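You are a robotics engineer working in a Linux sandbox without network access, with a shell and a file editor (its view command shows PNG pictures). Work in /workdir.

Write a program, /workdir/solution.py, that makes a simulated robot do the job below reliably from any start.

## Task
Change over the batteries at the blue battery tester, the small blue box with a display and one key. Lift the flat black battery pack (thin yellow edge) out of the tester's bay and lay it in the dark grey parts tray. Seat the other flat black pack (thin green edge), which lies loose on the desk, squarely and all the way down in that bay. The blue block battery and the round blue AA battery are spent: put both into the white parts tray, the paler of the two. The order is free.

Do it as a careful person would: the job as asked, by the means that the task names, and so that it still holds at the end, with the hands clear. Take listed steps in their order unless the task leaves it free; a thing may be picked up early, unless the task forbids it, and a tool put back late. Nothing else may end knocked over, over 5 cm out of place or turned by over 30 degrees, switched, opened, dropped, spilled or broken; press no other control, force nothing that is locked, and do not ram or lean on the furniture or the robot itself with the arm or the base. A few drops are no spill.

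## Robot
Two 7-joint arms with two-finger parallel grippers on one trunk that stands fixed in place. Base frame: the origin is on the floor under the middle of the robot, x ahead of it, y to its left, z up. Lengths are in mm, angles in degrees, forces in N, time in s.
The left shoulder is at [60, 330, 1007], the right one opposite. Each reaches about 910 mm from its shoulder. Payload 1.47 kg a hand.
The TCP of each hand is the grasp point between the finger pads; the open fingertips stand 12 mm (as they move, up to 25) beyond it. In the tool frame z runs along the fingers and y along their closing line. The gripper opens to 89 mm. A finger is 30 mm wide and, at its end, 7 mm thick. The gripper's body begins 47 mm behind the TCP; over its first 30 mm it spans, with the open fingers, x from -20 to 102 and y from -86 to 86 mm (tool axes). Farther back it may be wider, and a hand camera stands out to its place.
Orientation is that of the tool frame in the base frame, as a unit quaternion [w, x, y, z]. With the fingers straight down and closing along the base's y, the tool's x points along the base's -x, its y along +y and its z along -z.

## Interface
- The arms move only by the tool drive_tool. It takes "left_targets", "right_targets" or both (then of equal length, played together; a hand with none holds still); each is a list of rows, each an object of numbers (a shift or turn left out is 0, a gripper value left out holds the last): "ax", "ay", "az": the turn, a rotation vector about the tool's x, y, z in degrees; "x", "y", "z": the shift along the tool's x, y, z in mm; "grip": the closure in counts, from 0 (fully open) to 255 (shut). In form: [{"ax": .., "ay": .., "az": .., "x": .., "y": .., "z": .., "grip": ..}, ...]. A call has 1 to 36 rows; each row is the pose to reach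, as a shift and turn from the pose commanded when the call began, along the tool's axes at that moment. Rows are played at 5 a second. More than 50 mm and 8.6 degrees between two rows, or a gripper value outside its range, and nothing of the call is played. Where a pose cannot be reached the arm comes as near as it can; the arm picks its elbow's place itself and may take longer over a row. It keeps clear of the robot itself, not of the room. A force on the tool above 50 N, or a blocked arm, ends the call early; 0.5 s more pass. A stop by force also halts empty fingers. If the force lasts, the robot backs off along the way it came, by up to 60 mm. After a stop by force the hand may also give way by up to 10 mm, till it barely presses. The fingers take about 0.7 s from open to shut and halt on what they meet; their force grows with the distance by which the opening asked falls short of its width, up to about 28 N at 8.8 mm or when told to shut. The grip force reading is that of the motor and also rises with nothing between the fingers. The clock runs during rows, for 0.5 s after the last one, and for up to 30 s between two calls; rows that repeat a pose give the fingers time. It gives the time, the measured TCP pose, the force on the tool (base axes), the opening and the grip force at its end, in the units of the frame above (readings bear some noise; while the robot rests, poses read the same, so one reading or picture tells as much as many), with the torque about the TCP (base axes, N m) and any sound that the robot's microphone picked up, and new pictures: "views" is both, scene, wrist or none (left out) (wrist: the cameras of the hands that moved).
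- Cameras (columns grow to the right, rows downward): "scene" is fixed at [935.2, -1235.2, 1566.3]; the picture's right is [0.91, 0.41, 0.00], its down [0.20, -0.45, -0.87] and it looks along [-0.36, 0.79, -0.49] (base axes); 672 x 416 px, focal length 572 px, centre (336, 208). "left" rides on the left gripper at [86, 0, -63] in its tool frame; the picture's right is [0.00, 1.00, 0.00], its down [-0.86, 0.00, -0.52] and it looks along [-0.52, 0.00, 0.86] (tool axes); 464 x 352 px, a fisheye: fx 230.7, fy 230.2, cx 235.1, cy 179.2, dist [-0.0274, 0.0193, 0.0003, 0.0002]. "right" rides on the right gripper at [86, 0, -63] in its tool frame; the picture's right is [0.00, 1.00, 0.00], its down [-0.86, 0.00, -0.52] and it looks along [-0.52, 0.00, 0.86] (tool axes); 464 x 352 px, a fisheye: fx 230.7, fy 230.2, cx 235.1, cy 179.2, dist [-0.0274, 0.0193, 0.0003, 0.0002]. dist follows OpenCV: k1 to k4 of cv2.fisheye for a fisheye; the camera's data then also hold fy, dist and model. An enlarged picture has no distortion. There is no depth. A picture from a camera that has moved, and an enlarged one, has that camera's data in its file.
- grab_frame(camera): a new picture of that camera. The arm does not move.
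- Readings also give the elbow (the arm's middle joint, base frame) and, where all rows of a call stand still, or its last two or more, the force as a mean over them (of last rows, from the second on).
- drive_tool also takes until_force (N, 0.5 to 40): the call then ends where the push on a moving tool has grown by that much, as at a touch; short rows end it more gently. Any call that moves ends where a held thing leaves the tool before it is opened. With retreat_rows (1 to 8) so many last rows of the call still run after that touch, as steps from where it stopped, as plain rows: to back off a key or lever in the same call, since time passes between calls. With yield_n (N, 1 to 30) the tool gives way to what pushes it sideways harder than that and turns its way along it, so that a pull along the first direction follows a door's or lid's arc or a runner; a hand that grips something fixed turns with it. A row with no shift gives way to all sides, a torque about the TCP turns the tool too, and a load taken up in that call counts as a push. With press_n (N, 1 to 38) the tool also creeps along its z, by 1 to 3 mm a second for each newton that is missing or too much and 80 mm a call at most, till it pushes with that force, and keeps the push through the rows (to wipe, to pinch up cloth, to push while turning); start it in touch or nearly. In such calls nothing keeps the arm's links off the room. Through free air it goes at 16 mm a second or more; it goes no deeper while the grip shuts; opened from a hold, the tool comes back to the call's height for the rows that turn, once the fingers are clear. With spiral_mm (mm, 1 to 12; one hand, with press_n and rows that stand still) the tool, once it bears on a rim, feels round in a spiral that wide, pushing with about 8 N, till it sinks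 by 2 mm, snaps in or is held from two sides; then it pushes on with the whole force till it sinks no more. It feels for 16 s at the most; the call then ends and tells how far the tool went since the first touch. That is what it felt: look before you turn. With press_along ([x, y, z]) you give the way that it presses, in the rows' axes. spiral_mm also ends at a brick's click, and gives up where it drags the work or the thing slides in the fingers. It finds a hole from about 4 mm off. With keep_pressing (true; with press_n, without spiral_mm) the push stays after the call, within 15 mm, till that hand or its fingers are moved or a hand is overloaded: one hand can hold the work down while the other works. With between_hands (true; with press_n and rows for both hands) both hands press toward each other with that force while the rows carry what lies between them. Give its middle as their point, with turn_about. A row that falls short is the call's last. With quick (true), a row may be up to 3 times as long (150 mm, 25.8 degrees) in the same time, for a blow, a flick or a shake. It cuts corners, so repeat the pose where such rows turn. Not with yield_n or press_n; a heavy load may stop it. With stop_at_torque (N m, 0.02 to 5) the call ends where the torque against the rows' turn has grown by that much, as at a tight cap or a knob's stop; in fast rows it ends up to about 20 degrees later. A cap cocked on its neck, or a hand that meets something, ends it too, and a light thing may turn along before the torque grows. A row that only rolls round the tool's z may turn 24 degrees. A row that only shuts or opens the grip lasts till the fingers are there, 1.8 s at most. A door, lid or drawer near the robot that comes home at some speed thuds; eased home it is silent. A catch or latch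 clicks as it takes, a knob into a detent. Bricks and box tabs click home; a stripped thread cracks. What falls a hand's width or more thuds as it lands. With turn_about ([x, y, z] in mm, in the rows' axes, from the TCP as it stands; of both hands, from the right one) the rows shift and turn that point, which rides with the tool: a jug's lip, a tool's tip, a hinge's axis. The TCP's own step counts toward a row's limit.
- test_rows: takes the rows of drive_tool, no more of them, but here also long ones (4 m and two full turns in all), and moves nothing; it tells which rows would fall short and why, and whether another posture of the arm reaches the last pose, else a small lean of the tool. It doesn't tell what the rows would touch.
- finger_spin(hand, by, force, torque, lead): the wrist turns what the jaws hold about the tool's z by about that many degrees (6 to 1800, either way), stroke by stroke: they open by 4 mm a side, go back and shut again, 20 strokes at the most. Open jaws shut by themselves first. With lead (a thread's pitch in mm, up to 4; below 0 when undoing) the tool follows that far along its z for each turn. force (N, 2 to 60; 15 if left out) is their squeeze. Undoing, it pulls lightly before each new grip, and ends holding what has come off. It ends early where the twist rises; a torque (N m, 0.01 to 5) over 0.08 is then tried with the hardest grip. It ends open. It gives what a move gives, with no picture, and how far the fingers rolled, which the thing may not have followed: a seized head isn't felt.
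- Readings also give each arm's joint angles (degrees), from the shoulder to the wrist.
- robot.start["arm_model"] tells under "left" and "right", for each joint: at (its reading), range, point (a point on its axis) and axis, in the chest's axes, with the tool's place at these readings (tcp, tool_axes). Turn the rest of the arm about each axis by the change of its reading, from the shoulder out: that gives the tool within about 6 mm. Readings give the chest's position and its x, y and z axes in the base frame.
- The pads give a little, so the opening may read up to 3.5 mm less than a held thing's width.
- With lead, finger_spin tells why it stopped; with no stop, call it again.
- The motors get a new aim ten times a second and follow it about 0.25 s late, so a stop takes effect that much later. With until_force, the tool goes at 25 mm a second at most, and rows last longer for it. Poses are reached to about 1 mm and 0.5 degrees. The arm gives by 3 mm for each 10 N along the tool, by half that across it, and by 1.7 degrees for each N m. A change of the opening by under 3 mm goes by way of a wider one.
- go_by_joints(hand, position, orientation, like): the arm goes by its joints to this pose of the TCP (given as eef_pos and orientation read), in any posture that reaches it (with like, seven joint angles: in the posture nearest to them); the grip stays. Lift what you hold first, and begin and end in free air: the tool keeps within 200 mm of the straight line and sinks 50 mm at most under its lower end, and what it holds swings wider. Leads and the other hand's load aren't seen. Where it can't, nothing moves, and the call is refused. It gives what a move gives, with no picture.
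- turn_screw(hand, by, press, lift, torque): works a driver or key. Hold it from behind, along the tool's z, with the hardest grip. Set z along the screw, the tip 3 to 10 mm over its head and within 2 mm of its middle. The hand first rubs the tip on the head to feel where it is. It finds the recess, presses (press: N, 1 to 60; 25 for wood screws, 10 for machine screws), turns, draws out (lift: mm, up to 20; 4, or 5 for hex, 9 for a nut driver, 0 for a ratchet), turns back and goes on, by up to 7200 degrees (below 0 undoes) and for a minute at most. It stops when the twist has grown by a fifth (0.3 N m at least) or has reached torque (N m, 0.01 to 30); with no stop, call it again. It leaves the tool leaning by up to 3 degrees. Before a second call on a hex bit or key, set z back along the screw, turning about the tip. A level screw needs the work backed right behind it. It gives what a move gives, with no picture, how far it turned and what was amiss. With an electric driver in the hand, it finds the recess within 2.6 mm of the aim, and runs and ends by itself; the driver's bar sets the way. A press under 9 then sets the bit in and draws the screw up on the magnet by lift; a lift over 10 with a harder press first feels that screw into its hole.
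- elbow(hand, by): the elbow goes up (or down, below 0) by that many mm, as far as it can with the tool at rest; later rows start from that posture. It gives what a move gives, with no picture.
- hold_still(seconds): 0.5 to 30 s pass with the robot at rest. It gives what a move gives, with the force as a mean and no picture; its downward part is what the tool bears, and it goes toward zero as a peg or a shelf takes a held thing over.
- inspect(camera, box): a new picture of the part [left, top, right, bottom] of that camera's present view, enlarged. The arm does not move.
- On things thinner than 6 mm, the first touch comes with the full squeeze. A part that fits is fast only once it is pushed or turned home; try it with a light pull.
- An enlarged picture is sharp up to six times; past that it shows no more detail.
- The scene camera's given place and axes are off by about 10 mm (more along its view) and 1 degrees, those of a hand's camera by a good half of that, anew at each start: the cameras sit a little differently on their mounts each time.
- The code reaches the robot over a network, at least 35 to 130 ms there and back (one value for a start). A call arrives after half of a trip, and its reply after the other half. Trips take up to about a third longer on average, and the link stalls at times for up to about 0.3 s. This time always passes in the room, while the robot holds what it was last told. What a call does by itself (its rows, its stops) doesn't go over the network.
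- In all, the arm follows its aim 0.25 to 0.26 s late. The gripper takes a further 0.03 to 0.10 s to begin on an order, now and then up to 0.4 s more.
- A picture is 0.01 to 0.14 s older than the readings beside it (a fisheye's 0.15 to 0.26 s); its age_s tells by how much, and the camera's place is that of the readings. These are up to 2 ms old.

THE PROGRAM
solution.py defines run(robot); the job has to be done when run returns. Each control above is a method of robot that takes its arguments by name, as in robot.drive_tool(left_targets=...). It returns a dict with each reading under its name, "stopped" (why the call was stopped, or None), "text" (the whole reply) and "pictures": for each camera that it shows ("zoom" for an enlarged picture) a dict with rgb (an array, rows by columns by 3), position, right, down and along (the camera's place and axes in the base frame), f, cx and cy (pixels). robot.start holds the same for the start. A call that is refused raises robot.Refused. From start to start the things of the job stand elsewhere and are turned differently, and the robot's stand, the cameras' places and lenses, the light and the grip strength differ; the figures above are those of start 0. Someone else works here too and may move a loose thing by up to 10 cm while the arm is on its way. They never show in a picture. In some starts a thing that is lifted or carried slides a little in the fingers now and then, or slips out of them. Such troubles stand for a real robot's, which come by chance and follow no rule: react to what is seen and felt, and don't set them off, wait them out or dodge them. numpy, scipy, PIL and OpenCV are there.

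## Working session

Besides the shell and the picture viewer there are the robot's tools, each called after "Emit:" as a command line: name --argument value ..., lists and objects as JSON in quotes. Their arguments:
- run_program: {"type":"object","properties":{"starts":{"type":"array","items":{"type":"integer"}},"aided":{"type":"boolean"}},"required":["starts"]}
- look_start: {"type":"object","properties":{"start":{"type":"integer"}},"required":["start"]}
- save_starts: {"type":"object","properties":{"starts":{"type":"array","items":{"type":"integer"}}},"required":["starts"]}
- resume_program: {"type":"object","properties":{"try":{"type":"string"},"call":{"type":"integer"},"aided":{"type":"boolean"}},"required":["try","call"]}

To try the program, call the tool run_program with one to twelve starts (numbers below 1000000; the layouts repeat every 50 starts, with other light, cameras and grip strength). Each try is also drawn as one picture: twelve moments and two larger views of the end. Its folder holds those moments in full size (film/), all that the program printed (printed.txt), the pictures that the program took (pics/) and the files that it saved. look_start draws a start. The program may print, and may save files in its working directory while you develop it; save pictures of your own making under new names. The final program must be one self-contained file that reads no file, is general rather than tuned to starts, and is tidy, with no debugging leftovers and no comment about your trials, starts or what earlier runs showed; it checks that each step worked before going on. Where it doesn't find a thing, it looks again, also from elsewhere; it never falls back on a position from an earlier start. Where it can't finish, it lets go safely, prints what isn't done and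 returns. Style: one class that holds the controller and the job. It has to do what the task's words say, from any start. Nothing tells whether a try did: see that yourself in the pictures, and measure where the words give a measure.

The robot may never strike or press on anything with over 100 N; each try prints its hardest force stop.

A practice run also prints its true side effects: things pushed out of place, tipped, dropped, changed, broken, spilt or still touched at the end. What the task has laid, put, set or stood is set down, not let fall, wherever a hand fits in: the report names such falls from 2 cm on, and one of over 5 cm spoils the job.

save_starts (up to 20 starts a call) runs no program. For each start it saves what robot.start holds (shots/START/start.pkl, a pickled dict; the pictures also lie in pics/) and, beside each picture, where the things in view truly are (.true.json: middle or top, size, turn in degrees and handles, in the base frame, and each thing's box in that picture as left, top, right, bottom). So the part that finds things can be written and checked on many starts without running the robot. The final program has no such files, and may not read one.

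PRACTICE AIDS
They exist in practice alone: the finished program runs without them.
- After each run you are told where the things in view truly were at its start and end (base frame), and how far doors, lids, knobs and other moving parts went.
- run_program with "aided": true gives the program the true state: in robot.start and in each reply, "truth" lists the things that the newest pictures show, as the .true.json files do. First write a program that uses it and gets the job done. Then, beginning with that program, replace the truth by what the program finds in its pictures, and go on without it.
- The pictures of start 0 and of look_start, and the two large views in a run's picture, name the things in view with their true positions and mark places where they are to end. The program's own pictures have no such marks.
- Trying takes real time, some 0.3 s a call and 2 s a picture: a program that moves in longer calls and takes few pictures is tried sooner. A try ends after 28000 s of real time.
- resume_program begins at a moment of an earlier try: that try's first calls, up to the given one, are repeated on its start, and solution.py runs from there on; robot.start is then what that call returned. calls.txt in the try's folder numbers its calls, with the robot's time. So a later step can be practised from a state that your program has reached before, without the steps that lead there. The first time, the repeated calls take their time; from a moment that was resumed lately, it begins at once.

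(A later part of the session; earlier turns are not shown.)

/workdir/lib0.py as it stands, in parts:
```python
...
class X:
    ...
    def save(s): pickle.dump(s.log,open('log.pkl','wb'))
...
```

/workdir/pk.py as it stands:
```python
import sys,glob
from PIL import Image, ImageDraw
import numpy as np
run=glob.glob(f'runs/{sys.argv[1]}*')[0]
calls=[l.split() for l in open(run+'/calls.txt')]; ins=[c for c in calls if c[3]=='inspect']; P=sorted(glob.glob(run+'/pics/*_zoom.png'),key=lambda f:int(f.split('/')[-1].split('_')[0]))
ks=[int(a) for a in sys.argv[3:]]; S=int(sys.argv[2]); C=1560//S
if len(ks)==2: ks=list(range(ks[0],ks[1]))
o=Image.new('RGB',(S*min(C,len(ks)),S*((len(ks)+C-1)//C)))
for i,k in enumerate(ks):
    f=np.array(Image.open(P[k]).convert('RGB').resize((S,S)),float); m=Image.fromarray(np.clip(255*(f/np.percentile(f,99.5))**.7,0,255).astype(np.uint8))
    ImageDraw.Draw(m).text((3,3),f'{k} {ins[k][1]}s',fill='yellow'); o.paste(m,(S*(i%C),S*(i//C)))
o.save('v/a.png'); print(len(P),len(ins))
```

```bash
cd /workdir && sed -n 830,1227p solution.py
```

```text
    # ---------------------------------------------------------------- planning

    def grasps(self, name):
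        """All ways to hold the thing: its middle in the middle of the patch that the pads touch or, once it has been
        dropped or missed and may lie by something else, near an end of that patch."""
        length, width, _ = SIZE[name]
        depth, grasps = GRIP_DEPTH[name], []
        troubled = name in self.dropped or any(other == name for other, _, _ in self.failures)
        for lean, turn in itertools.product(range(0, 43, 3), (0, 90, 180, 270)):
            cos, tan = np.cos(np.radians(lean)), np.tan(np.radians(lean)) + 1e-6
            back = -depth / 2 * tan
            front = min(back + 30 / cos, depth / 2 / tan)
            span, spare = length if turn % 180 else width, (front - back) / 2 - 4
            corner = self.apply(self.downward(0, lean), (-15, 0, self.fingertip(span)))
            for end in (0, -1, 1) if troubled and spare > 3 else (0,):
                shift = end * spare * (1 if turn < 180 else -1) - (back + front) / 2
                tool = self.pose(turn=(0, 0, turn)) @ self.pose((shift, 0, -depth) - corner) @ self.downward(0, lean)
                cost = lean / 10 + (3 if turn % 180 else 0) + 1.5 * abs(end)
                grasps += [{"hand": hand, "tool": tool, "span": span, "kind": (span, end), "cost": cost}
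                           for hand in SIDE]
        return grasps

    def in_bay(self, pose):
        return "tester" in self.things and self.alike(pose, self.things["tester"] @ self.seat_in_tester, 3, 4)

    def underside(self, name, pose):
        grid = np.stack(np.meshgrid(np.linspace(-0.5, 0.5, 9), np.linspace(-0.5, 0.5, 9), -1), -1)
        return self.apply(pose, grid.reshape(-1, 3) * SIZE[name])

    def gap(self, name, pose, points):
        """The least gap between the points and the neighbours that the thing has at this pose."""
        gaps = [99.0]
        for other, place in self.things.items():
            size = SIZE[other]
            if other == name or self.apart(place, pose) > 150:
                continue
            if other == "tester" and self.lies_on(other, pose):
                place, size = place @ self.pose(KEY), KEY_SIZE
            gap = self.outside(place, size, points[points[:, 2] < place[2, 3] + 1])
            gaps += list(np.maximum(gap, -TRAY_WALL - gap) if "tray" in other else gap)
        return min(gaps)

    def room(self, name, pose, grasp):
        """The least gap between the opened fingers and other things; -inf with a tray's wall between the fingers."""
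        half, tip = (grasp["span"] + PLAY) / 2, self.fingertip(grasp["span"])
        x, side, outer, up = np.meshgrid(np.linspace(-15, 15, 5), (-1, 1), (0, 1), (0, 5, 10, 15, 20))
        points = np.stack([x, side * (half + outer * (7 + up / 4)), tip - up], -1).reshape(-1, 3)
        points = self.apply(pose @ grasp["tool"], points)
        for other, place in self.things.items():
            if "tray" in other and points[:, 2].min() < place[2, 3] + 1:
                inner, outer = sorted(self.outside(place, SIZE[other], points).reshape(2, -1).mean(axis=1))
                if inner < -2.5 and outer > 0.5:
                    return -np.inf
        return self.gap(name, pose, points)

    def effort(self, name, pose, grasp, placing=False, least_room=1.0):
        """How awkward it is to hold the thing so at this pose; inf where the arm cannot or there is no room.

        In the bay a pack is held by its short sides only, clear of the key and with the panel in the camera's view.
        """
        tool = pose @ grasp["tool"]
        strain = self.strain(grasp["hand"], tool)
        if strain < np.inf:
            strain = max(strain, self.strain(grasp["hand"], self.raised(tool, HOVER)))
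        if strain == np.inf or (abs(self.yaw_of(grasp["tool"])) > 45 and self.in_bay(pose)):
            return np.inf
        room = self.room(name, pose, grasp)
        if placing:
            room = min(room, self.gap(name, pose, self.underside(name, pose)))
        return strain + max(7 - room, 0) / 2 if room > least_room else np.inf

    def usable(self, name, pose, grasps, least_room=1.0):
        """The grasps that can take the thing at this pose, the effort added to their cost."""
        rated = [dict(grasp, cost=grasp["cost"] + self.effort(name, pose, grasp, least_room=least_room))
                 for grasp in grasps]
        return [grasp for grasp in rated if grasp["cost"] < np.inf]

    def places(self, name):
        """The poses in which the thing may end."""
        goal = self.things[GOAL[name]]
        if GOAL[name] == "tester":
            return [goal @ self.seat_in_tester]
        top = SIZE[name][2] + TRAY_FLOOR - SIZE[GOAL[name]][2]
        return [goal @ self.level(slot, 0, top, yaw + skew)
                for slot in SLOTS[name] for yaw in (90, 270) for skew in (0, -12, 12, -22, 22)]

    def aloft(self, name, pose):
        """The pose of a thing at the height where it is carried."""
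        height = CARRY_HEIGHT[name] + (SIZE[name][1] - SIZE[name][2] if self.may_stand_on_edge(name) else 0)
        return self.raised(pose, self.desk + height - self.corners(pose, SIZE[name])[:, 2].min())

    def plan(self, name, start, grasps, places):
        """The easiest grasp and place such that the arm can carry the thing there from the start, or None."""
        options = [(grasp["cost"] + self.effort(name, place, grasp, placing=True) + self.apart(start, place) / 100,
                    grasp, place) for grasp in grasps for place in places]
        options = sorted((option for option in options if option[0] < np.inf), key=lambda option: option[0])
        for _, grasp, place in options[:40]:
            if self.route(grasp["hand"], *(self.aloft(name, pose) @ grasp["tool"] for pose in (start, place))):
                return grasp, place
        return None

    def detour(self, name, first):
        """One of these grasps and a free place from which a second one can take the thing to its goal, or None."""
        start, places = self.things[name], self.places(name)
        second = [grasp for grasp in self.grasps(name)
                  if any(self.effort(name, place, grasp, placing=True) < np.inf for place in places)]
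        for spot in self.free_spots(name)[:120] if first and second else []:
            stops = [self.level(*spot, yaw) for yaw in range(0, 360, 20)]
            stops = [stop for stop in stops if any(self.effort(name, stop, grasp) < 0.7 for grasp in second)]
            plan = self.plan(name, start, first, stops)
            if plan and self.plan(name, plan[1], self.usable(name, plan[1], second), places):
                return plan
        return None

    def way_out(self, name):
        """How to set the shut fingers on the thing's top, and a free shift toward bare desk that gives a grasp room;
        or None."""
        if self.lies_on("tester", self.things[name]):
            return None
        grasps, (x, y), spots = self.grasps(name), self.things[name][:2, 3], self.free_spots(name)[:40]
        start = self.level(x, y, self.desk + SIZE[name][2], self.yaw_of(self.things[name]))
        touches = [dict(grasp, tool=self.raised(grasp["tool"], GRIP_DEPTH[name] + 2), span=0)
                   for grasp in grasps if grasp["kind"][1] == 0]
        touches, options = self.usable(name, self.things[name], touches), []
        for distance, heading in itertools.product((20, 40), np.radians(range(0, 360, 30))):
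            shift = self.pose(distance * np.array([np.cos(heading), np.sin(heading), 0]))
            end = shift @ start
            gaps = [self.gap(name, pose, self.underside(name, pose)) for pose in [start] + self.line(start, end, 5)]
            if min(gaps) > min(gaps[0], 2) - 1 and gaps[-1] > 3:
                cost = distance / 40 + min([grasp["cost"] for grasp in self.usable(name, end, grasps)], default=np.inf)
                cost += min([np.linalg.norm(spot - end[:3, 3]) / 10 for spot in spots], default=0)
                options += [(cost + touch["cost"], touch, shift) for touch in self.usable(name, end, touches)]
        cost, touch, shift = min(options, key=lambda option: option[0], default=(np.inf, None, None))
        return (touch, shift) if cost < np.inf else None

    # ---------------------------------------------------------------- handling

    def held(self, hand):
        """The pose of what the hand holds."""
        return self.tool(hand) @ self.holding[hand][1]

    def grips(self, hand):
        return -5 < self.opening(hand) - self.holding[hand][2] < 3

    def check_grip(self, hand):
        if not self.grips(hand):
            raise RuntimeError("it is not between the fingers")

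    def finger_depth(self, hand, pose, opening):
        """How far the fingertips, at this opening, reach below the top of a thing at this pose."""
        corners = [(x, y * (opening / 2 + 7), self.fingertip(opening)) for x in (-15, 15) for y in (-1, 1)]
        return -self.apply(np.linalg.inv(pose) @ self.tool(hand), corners)[:, 2].min()

    def may_lean(self, name):
        """Whether the thing may lie on a rim, higher than its outline tells and with another look from each side."""
        return name in self.dropped and name not in PRINT

    def doubt(self, name):
        """Breaks off a step to look for the thing anew, unless that was done before and showed it at this place."""
        if not any(other == name and self.apart(pose, self.things[name]) < 5 for other, pose in self.doubts):
            self.doubts.append((name, self.things[name]))
            raise RuntimeError(f"the {name} is not seen where it was")

    def approach(self, name, grasp):
        """Brings the hand over the thing and looks again, since it may have been moved meanwhile."""
        hand, expected = grasp["hand"], self.things[name]
        hover = self.raised(expected @ grasp["tool"], HOVER)
        self.reach_out(hand, self.within_reach(hand, self.raised(hover, self.desk + FREE_HEIGHT - hover[2, 3])))
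        self.move(hand, hover)
        view = self.look(hand, expected[:3, 3], 55)
        found, seen = self.locate(view, name, 15), self.things[name]
        across = hover[:3, 1] @ (seen - expected)[:3, 3]
        turned = self.wrap(2 * (self.yaw_of(seen) - self.yaw_of(expected))) / 2
        unmoved = found and self.apart(seen, expected) < 16 and abs(across) < 5 and abs(turned) < 10
        if name not in PRINT or not unmoved:
            self.things[name] = expected                # an outline is measured better from straight above
        if not unmoved and not self.may_lean(name):
            self.doubt(name)

    def pick(self, name, grasp):
        """Lowers the opened fingers round the thing, no deeper than they feel room, and grips it."""
        hand, span, pose, depth = grasp["hand"], grasp["span"], self.things[name], GRIP_DEPTH[name]
        self.move(hand, self.raised(pose @ grasp["tool"], HOVER - 10), span + PLAY)
        if self.lower(hand, depth + 1 - self.finger_depth(hand, pose, span + PLAY)):
            depth = min(depth, self.finger_depth(hand, pose, span + PLAY) + 0.6)
        if depth < 0.45 * GRIP_DEPTH[name] and not self.may_lean(name):
            self.failures.append((name, pose, grasp["kind"]))
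            raise RuntimeError("the fingers met something beside it")
        self.move(hand, self.raised(pose @ grasp["tool"], GRIP_DEPTH[name] - depth))
        self.set_fingers(hand, span - SQUEEZE if name in PRINT else 0)
        if name not in PRINT and self.opening(hand) > SIZE[name][2] - 4:
            span = min(span, self.opening(hand))    # it may lie on another side than it seems to
        self.holding[hand] = (name, np.linalg.inv(self.tool(hand)) @ pose, span)
        if not self.grips(hand):
            self.failures.append((name, pose, grasp["kind"]))
            raise RuntimeError("the fingers have missed it")

    def carry(self, hand, place):
        """Lifts the held thing with the hardest grip and takes it, low over the desk, to above this place."""
        name, in_hand, _ = self.holding[hand]
        lifted, end = (self.aloft(name, pose) @ np.linalg.inv(in_hand) for pose in (self.held(hand), place))
        self.move(hand, lifted, opening=0, stride=5.0)
        route = self.route(hand, lifted, end) or self.route(hand, lifted, end, slack=6.0)
        if route is None:
            raise RuntimeError("the arm has no way there")
        self.travel(hand, route)
        self.check_grip(hand)

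    def let_go(self, hand):
        """Opens the fingers a little, notes where the thing should be, and lifts them clear of it."""
        name, _, span = self.holding[hand]
        pose = self.held(hand)
        if not self.grips(hand):
            self.dropped.add(name)
            pose[2, 3], span = self.desk + SIZE[name][2], 0
        self.things[name], self.holding[hand] = self.level(*pose[:3, 3], self.yaw_of(pose)), None
        self.set_fingers(hand, max(span, self.opening(hand)) + PLAY)
        self.drive(hand, self.line(self.aim[hand], self.raised(self.aim[hand], 20), 5))

    def lay(self, hand, place):
        """Lowers the held thing till it rests at the height of this place, and lets go."""
        self.lower(hand, self.held(hand)[2, 3] - place[2, 3] + 4)
        self.check_grip(hand)
        if self.held(hand)[2, 3] - place[2, 3] > 8:
            raise RuntimeError("something is in the way below it")
        self.let_go(hand)

    def lay_in_tray(self, hand, place):
        """Looks past the held thing whether its tray is still there, and lays it in."""
        tray = GOAL[self.holding[hand][0]]
        expected = self.things[tray]
        fits = self.fit_outline(self.look(hand, expected[:3, 3], 100), tray, TRAY_OUTLINE, expected[:2, 3], 12)
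        if not any(self.alike(pose @ self.pose(turn=(0, 0, turn)), expected, 8, 6)
                   for _, pose in fits for turn in (0, 180)):
            self.doubt(tray)
        self.lay(hand, place)

    def see_held_pack(self, hand):
        """The held pack's pose and its seat, from one picture, so that the camera's errors cancel."""
        name, _, span = self.holding[hand]
        self.check_grip(hand)
        view = dict(self.look(hand, self.apply(self.things["tester"], (BAY_X, 0, 0)), 60), holding=None)
        pack = self.read_print(view, name, self.held(hand), 20)
        if pack is None:
            raise RuntimeError("it is not to be seen in the hand")
        self.holding[hand] = (name, np.linalg.inv(view["tool"]) @ pack, span)
        if not self.locate(view, "tester", 30):
            raise RuntimeError("the tester is not to be seen")
        return pack, self.things["tester"] @ self.seat_in_tester

    def seat(self, hand):
        """Steers the held pack over the bay by sight, lowers it in, lets go and presses it home."""
        pack, seat = self.see_held_pack(hand)
        for tries in range(8):
            above = self.raised(seat, BAY_DEPTH + 3) @ np.linalg.inv(self.holding[hand][1])
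            higher = self.raised(above, 4)
            self.travel(hand, self.line(self.aim[hand], higher, 5) + [above])
            pack, seat = self.see_held_pack(hand)
            if not self.fits_bay(pack, seat, 0.6 + 0.1 * tries):
                continue
            self.lower(hand, pack[2, 3] - seat[2, 3] + 1.5)
            pack, seat = self.see_held_pack(hand)
            fingers_down = self.finger_depth(hand, seat, self.opening(hand)) > self.seat_in_tester[2, 3] - 1.3
            if self.fits_bay(pack, seat, 1.5) and (fingers_down or pack[2, 3] - seat[2, 3] < BAY_DEPTH - 2):
                self.let_go(hand)
                self.set_fingers(hand, 0)
                self.lower(hand, 4 - self.finger_depth(hand, seat, 0), force=4.0)
                return
            self.move(hand, self.raised(self.aim[hand], 8), stride=3.0)
        raise RuntimeError("it does not go into the bay")

    def fits_bay(self, pack, seat, tolerance):
        """Whether the pack is level and none of its corners is farther than this beside its place in the bay."""
        size = SIZE["green pack"]
        miss = self.corners(np.linalg.inv(seat) @ pack, size) - self.corners(np.eye(4), size)
        return np.abs(miss[:4, :2]).max() < tolerance and self.tilt_of(pack) < 3

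    def slide(self, name, touch, shift):
        """Draws the thing out of a tight place with the shut fingers pressed lightly on its top."""
        hand, pose = touch["hand"], self.things[name]
        self.approach(name, touch)
        self.set_fingers(hand, 0)
        touched = self.lower(hand, GRIP_DEPTH[name] - self.finger_depth(hand, pose, 0))
        if not touched or self.finger_depth(hand, pose, 0) < -4:
            raise RuntimeError("the fingers have missed its top")
        start = self.aim[hand]
        self.drive(hand, [start] * 4 + self.line(start, shift @ start, 2), press_n=5.0,
                   press_along=(-start[2, :3]).tolist())
        self.things[name] = shift @ pose

    def recover(self):
        """After a failed step: sets a held thing down where it came from, or else where it is."""
        for hand in SIDE:
            if self.holding[hand]:
                name = self.holding[hand][0]
                try:
                    self.check_grip(hand)
                    self.carry(hand, self.things[name])
                except self.troubles:
                    pass
                if self.grips(hand):
                    self.lower(hand, self.held(hand)[2, 3] - SIZE[name][2] - self.desk + 4)
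                self.let_go(hand)

    # ---------------------------------------------------------------- the job

    def is_home(self, name):
        """Finds the thing and its goal, and tells whether it lies in it as it should."""
        goal = GOAL[name]
        self.find(goal)
        view = self.find(name)
        if goal == "tester":
            if self.apart(self.things[name], self.things[goal]) > 40:
                return False
            pack, tester = (self.read_print(view, part, self.things[part], 10) for part in (name, goal))
            return pack is not None and tester is not None and self.alike(pack, tester @ self.seat_in_tester, 1.6, 2.5)
        _, length, width, middle, _, _ = OUTLINE[name]
        corners = self.corners(self.things[name] @ self.pose((middle, 0, 0)), (length, width, 0))
        margin = 1.5 if self.tilt_of(self.things[name]) < 4 else -3.0   # what leans has to keep off the rim
        return self.outside(self.things[goal], SIZE[goal], corners).max() < margin

    def transfer(self, name):
        """Takes the thing to its goal or, where no single grip does that, to a place where it is easier to take.

        Where the fingers have failed or seem to lack room, the thing is drawn away before they try to get in.
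        """
        start = self.things[name]
        failed = [kind for other, pose, kind in self.failures if other == name and self.apart(pose, start) < 10]
        grasps = [dict(grasp, cost=grasp["cost"] + 2 * failed.count(grasp["kind"])) for grasp in self.grasps(name)]
        roomy = self.usable(name, start, grasps)
        grasps = roomy or self.usable(name, start, grasps, least_room=-8.0)
        direct = self.plan(name, start, grasps, self.places(name))
        plan = direct or self.detour(name, grasps)
        hemmed_in = failed[-1] != "slide" if failed else not roomy
        way = self.way_out(name) if plan is None or hemmed_in else None
        if way:
            self.failures.append((name, start, "slide"))
            return self.slide(name, *way)
        if plan is None:
            raise RuntimeError("no grip takes it to its place")
        grasp, place = plan
        hand = grasp["hand"]
        self.approach(name, grasp)
        self.pick(name, grasp)
        self.carry(hand, place)
        if not direct:
            self.lay(hand, place)
        elif GOAL[name] == "tester":
            self.seat(hand)
        else:
            self.lay_in_tray(hand, place)

    def bring_home(self, name):
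        """Works on one thing till it is seen in its place; returns how many tries that took, or None if it is not."""
        for tries in range(7):
            try:
                if self.is_home(name):
                    return tries
                if name == "green pack" and self.lies_on("tester", self.things.get("yellow pack", np.eye(4))):
                    return None
                if tries < 6:
                    self.transfer(name)
            except self.troubles as trouble:
                print(f"{name}: {trouble}")
                self.recover()
                if name not in self.things or GOAL[name] not in self.things:
                    return None
        return None

    def run(self):
        """Goes through the things till one round finds them all in place."""
        undone = list(GOAL)
        try:
            for hand in ("right", "left"):
                self.calibrate(hand)
            self.take_stock()
            for _ in range(3):
                tries = {name: self.bring_home(name) for name in GOAL}
                undone = [name for name in GOAL if tries[name] is None]
                if all(count == 0 for count in tries.values()):
                    break
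        except self.troubles as trouble:
            print(f"Giving up: {trouble}")
        for hand in SIDE:
            try:
                self.recover()
                self.park(hand)
            except self.troubles as trouble:
                print(f"The {hand} hand is not parked: {trouble}")
        for name in undone:
            print(f"Not done: the {name} is not seen in the {GOAL[name]}.")
        if not undone:
            print("Done: all four batteries are seen in their places.")


def run(robot):
    BatteryChange(robot).run()
```

```bash
cd /workdir && cat runs/042_start707/printed.txt; echo ----; cat runs/042_start708/printed.txt; echo ---; awk '{print $1,$2,$3,$4,$5,$6}' runs/042_start707/calls.txt | sed -n 55,115p; ls runs/042_start707
```

```text
block battery: the fingers have missed it
Done: all four batteries are seen in their places.
----
block battery: the fingers have missed it
yellow pack: it is not between the fingers
Done: all four batteries are seen in their places.
---
55 75.3 s hold_still  
56 75.4 s inspect  
57 78.5 s go_by_joints  
58 80.6 s go_by_joints  
59 81.9 s hold_still  
60 82.0 s inspect  
61 84.6 s go_by_joints  
62 85.9 s hold_still  
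63 86.0 s inspect  
64 86.2 s inspect  
65 88.5 s go_by_joints  
66 89.8 s hold_still  
67 89.9 s inspect  
68 90.0 s inspect  
69 91.1 s go_by_joints  
70 92.4 s hold_still  
71 92.5 s inspect  
72 92.6 s inspect  
73 95.7 s go_by_joints  
74 98.2 s go_by_joints  
75 100.2 s drive_tool  
76 101.5 s hold_still  
77 101.6 s inspect  
78 102.6 s drive_tool  
79 108.0 s drive_tool  
80 112.2 s drive_tool  
81 113.2 s drive_tool  
82 115.2 s drive_tool  
83 116.9 s drive_tool  
84 118.3 s drive_tool  
85 119.3 s drive_tool  
86 120.7 s drive_tool  
87 123.1 s go_by_joints  
88 124.4 s hold_still  
89 124.5 s inspect  
90 124.6 s inspect  
91 126.6 s go_by_joints  
92 127.9 s hold_still  
93 128.0 s inspect  
94 129.0 s go_by_joints  
95 130.2 s hold_still  
96 130.3 s inspect  
97 133.0 s go_by_joints  
98 134.2 s drive_tool  
99 135.4 s hold_still  
100 135.5 s inspect  
101 136.6 s drive_tool  
102 142.0 s drive_tool  
103 146.2 s drive_tool  
104 147.2 s drive_tool  
105 149.0 s drive_tool  
106 151.6 s drive_tool  
107 154.3 s drive_tool  
108 155.6 s hold_still  
109 155.7 s inspect  
110 161.2 s drive_tool  
111 165.6 s drive_tool  
112 167.3 s drive_tool  
113 168.7 s drive_tool  
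114 169.5 s drive_tool  
115 170.9 s drive_tool  
calls.txt
film
film.png
pics
printed.txt
solution.py
```

```bash
cd /workdir && grep -n inspect runs/042_start707/calls.txt | awk '{print NR-1, $0}' | sed -n 24,42p; python3 pk.py 042_start707 380 26 38; cp v/a.png v/s707.png; sed -n 70,125p runs/042_start708/calls.txt | awk '{printf "%s:%s:%s ", $1,$2,$4}'; echo; grep -n inspect runs/042_start708/calls.txt | awk '{print NR-1, $0}' | sed -n 24,42p
```

```text
23 71:71 92.5 s inspect
24 72:72 92.6 s inspect
25 77:77 101.6 s inspect
26 89:89 124.5 s inspect
27 90:90 124.6 s inspect
28 93:93 128.0 s inspect
29 96:96 130.3 s inspect
30 100:100 135.5 s inspect
31 109:109 155.7 s inspect
32 118:118 174.2 s inspect
33 119:119 174.4 s inspect
34 122:122 176.8 s inspect
35 123:123 177.0 s inspect
36 126:126 179.4 s inspect
37 127:127 179.5 s inspect
38 130:130 182.4 s inspect
39 131:131 182.6 s inspect
40 135:135 187.1 s inspect
41 144:144 208.1 s inspect
84 84
70:95.0:hold_still 71:95.0:inspect 72:95.2:inspect 73:98.5:go_by_joints 74:101.0:go_by_joints 75:103.0:drive_tool 76:104.3:hold_still 77:104.4:inspect 78:105.5:drive_tool 79:110.9:drive_tool 80:115.2:drive_tool 81:116.2:drive_tool 82:118.2:drive_tool 83:120.0:drive_tool 84:121.4:drive_tool 85:122.5:drive_tool 86:123.9:drive_tool 87:125.7:go_by_joints 88:127.0:hold_still 89:127.2:inspect 90:127.5:inspect 91:128.9:go_by_joints 92:130.2:hold_still 93:130.4:inspect 94:131.4:go_by_joints 95:132.9:hold_still 96:133.0:inspect 97:135.1:go_by_joints 98:136.3:drive_tool 99:137.6:hold_still 100:137.7:inspect 101:139.3:drive_tool 102:144.7:drive_tool 103:148.8:drive_tool 104:149.8:drive_tool 105:151.6:drive_tool 106:154.2:drive_tool 107:157.3:drive_tool 108:158.7:hold_still 109:158.8:inspect 110:164.3:drive_tool 111:168.1:drive_tool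 112:169.9:drive_tool 113:171.4:drive_tool 114:172.2:drive_tool 115:173.6:drive_tool 116:175.6:go_by_joints 117:177.0:hold_still 118:177.1:inspect 119:177.2:inspect 120:178.3:go_by_joints 121:179.6:hold_still 122:179.7:inspect 123:180.0:inspect 124:181.0:go_by_joints 125:182.3:hold_still 
23 71:71 95.0 s inspect
24 72:72 95.2 s inspect
25 77:77 104.4 s inspect
26 89:89 127.2 s inspect
27 90:90 127.5 s inspect
28 93:93 130.4 s inspect
29 96:96 133.0 s inspect
30 100:100 137.7 s inspect
31 109:109 158.8 s inspect
32 118:118 177.1 s inspect
33 119:119 177.2 s inspect
34 122:122 179.7 s inspect
35 123:123 180.0 s inspect
36 126:126 182.4 s inspect
37 127:127 182.6 s inspect
38 130:130 185.9 s inspect
39 131:131 186.3 s inspect
40 136:136 196.1 s inspect
41 145:145 216.5 s inspect
```

View /workdir/v/s707.png

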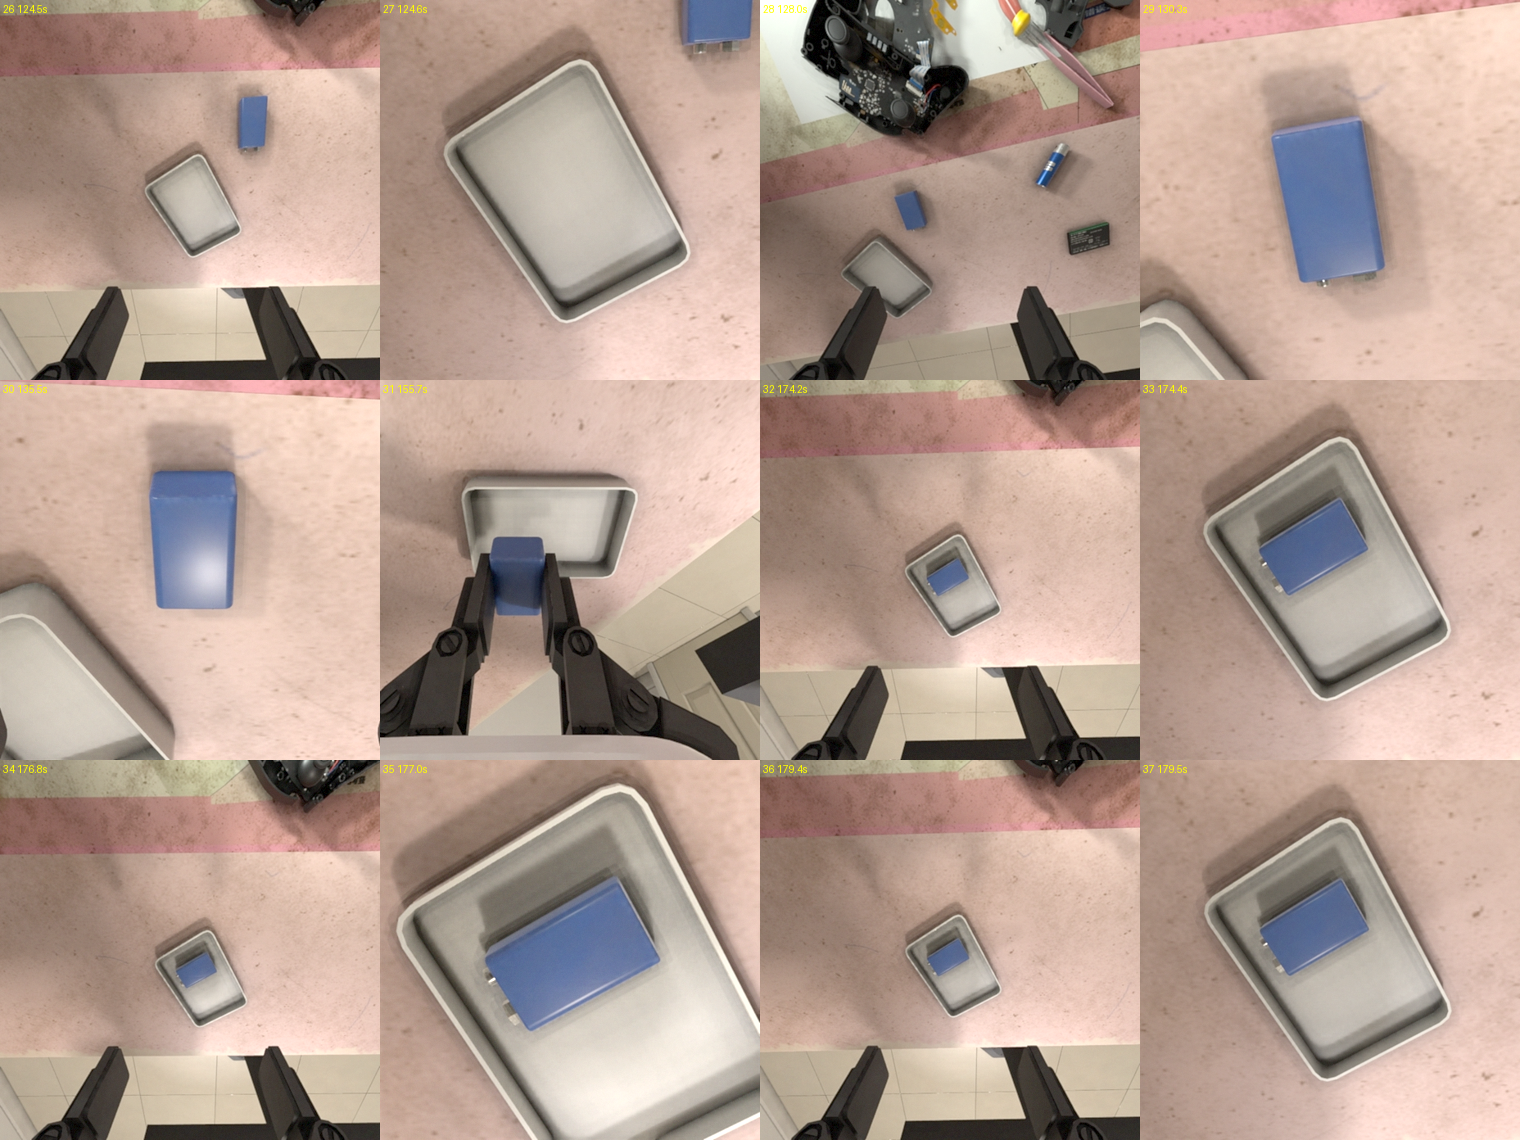

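```bash
cd /workdir && python3 pk.py 042_start707 310 21 23 24 25 26 28 29 30; cp v/a.png v/s707.png; python3 pk.py 042_start708 310 21 23 24 25 26 28 29 30; cp v/a.png v/s708.png; python3 -c "
from PIL import Image
a=Image.open('v/s707.png');b=Image.open('v/s708.png')
o=Image.new('RGB',(a.width,a.height+b.height));o.paste(a,(0,0));o.paste(b,(0,a.height));o.save('v/b.png')"
```

```text
84 84
84 84
```

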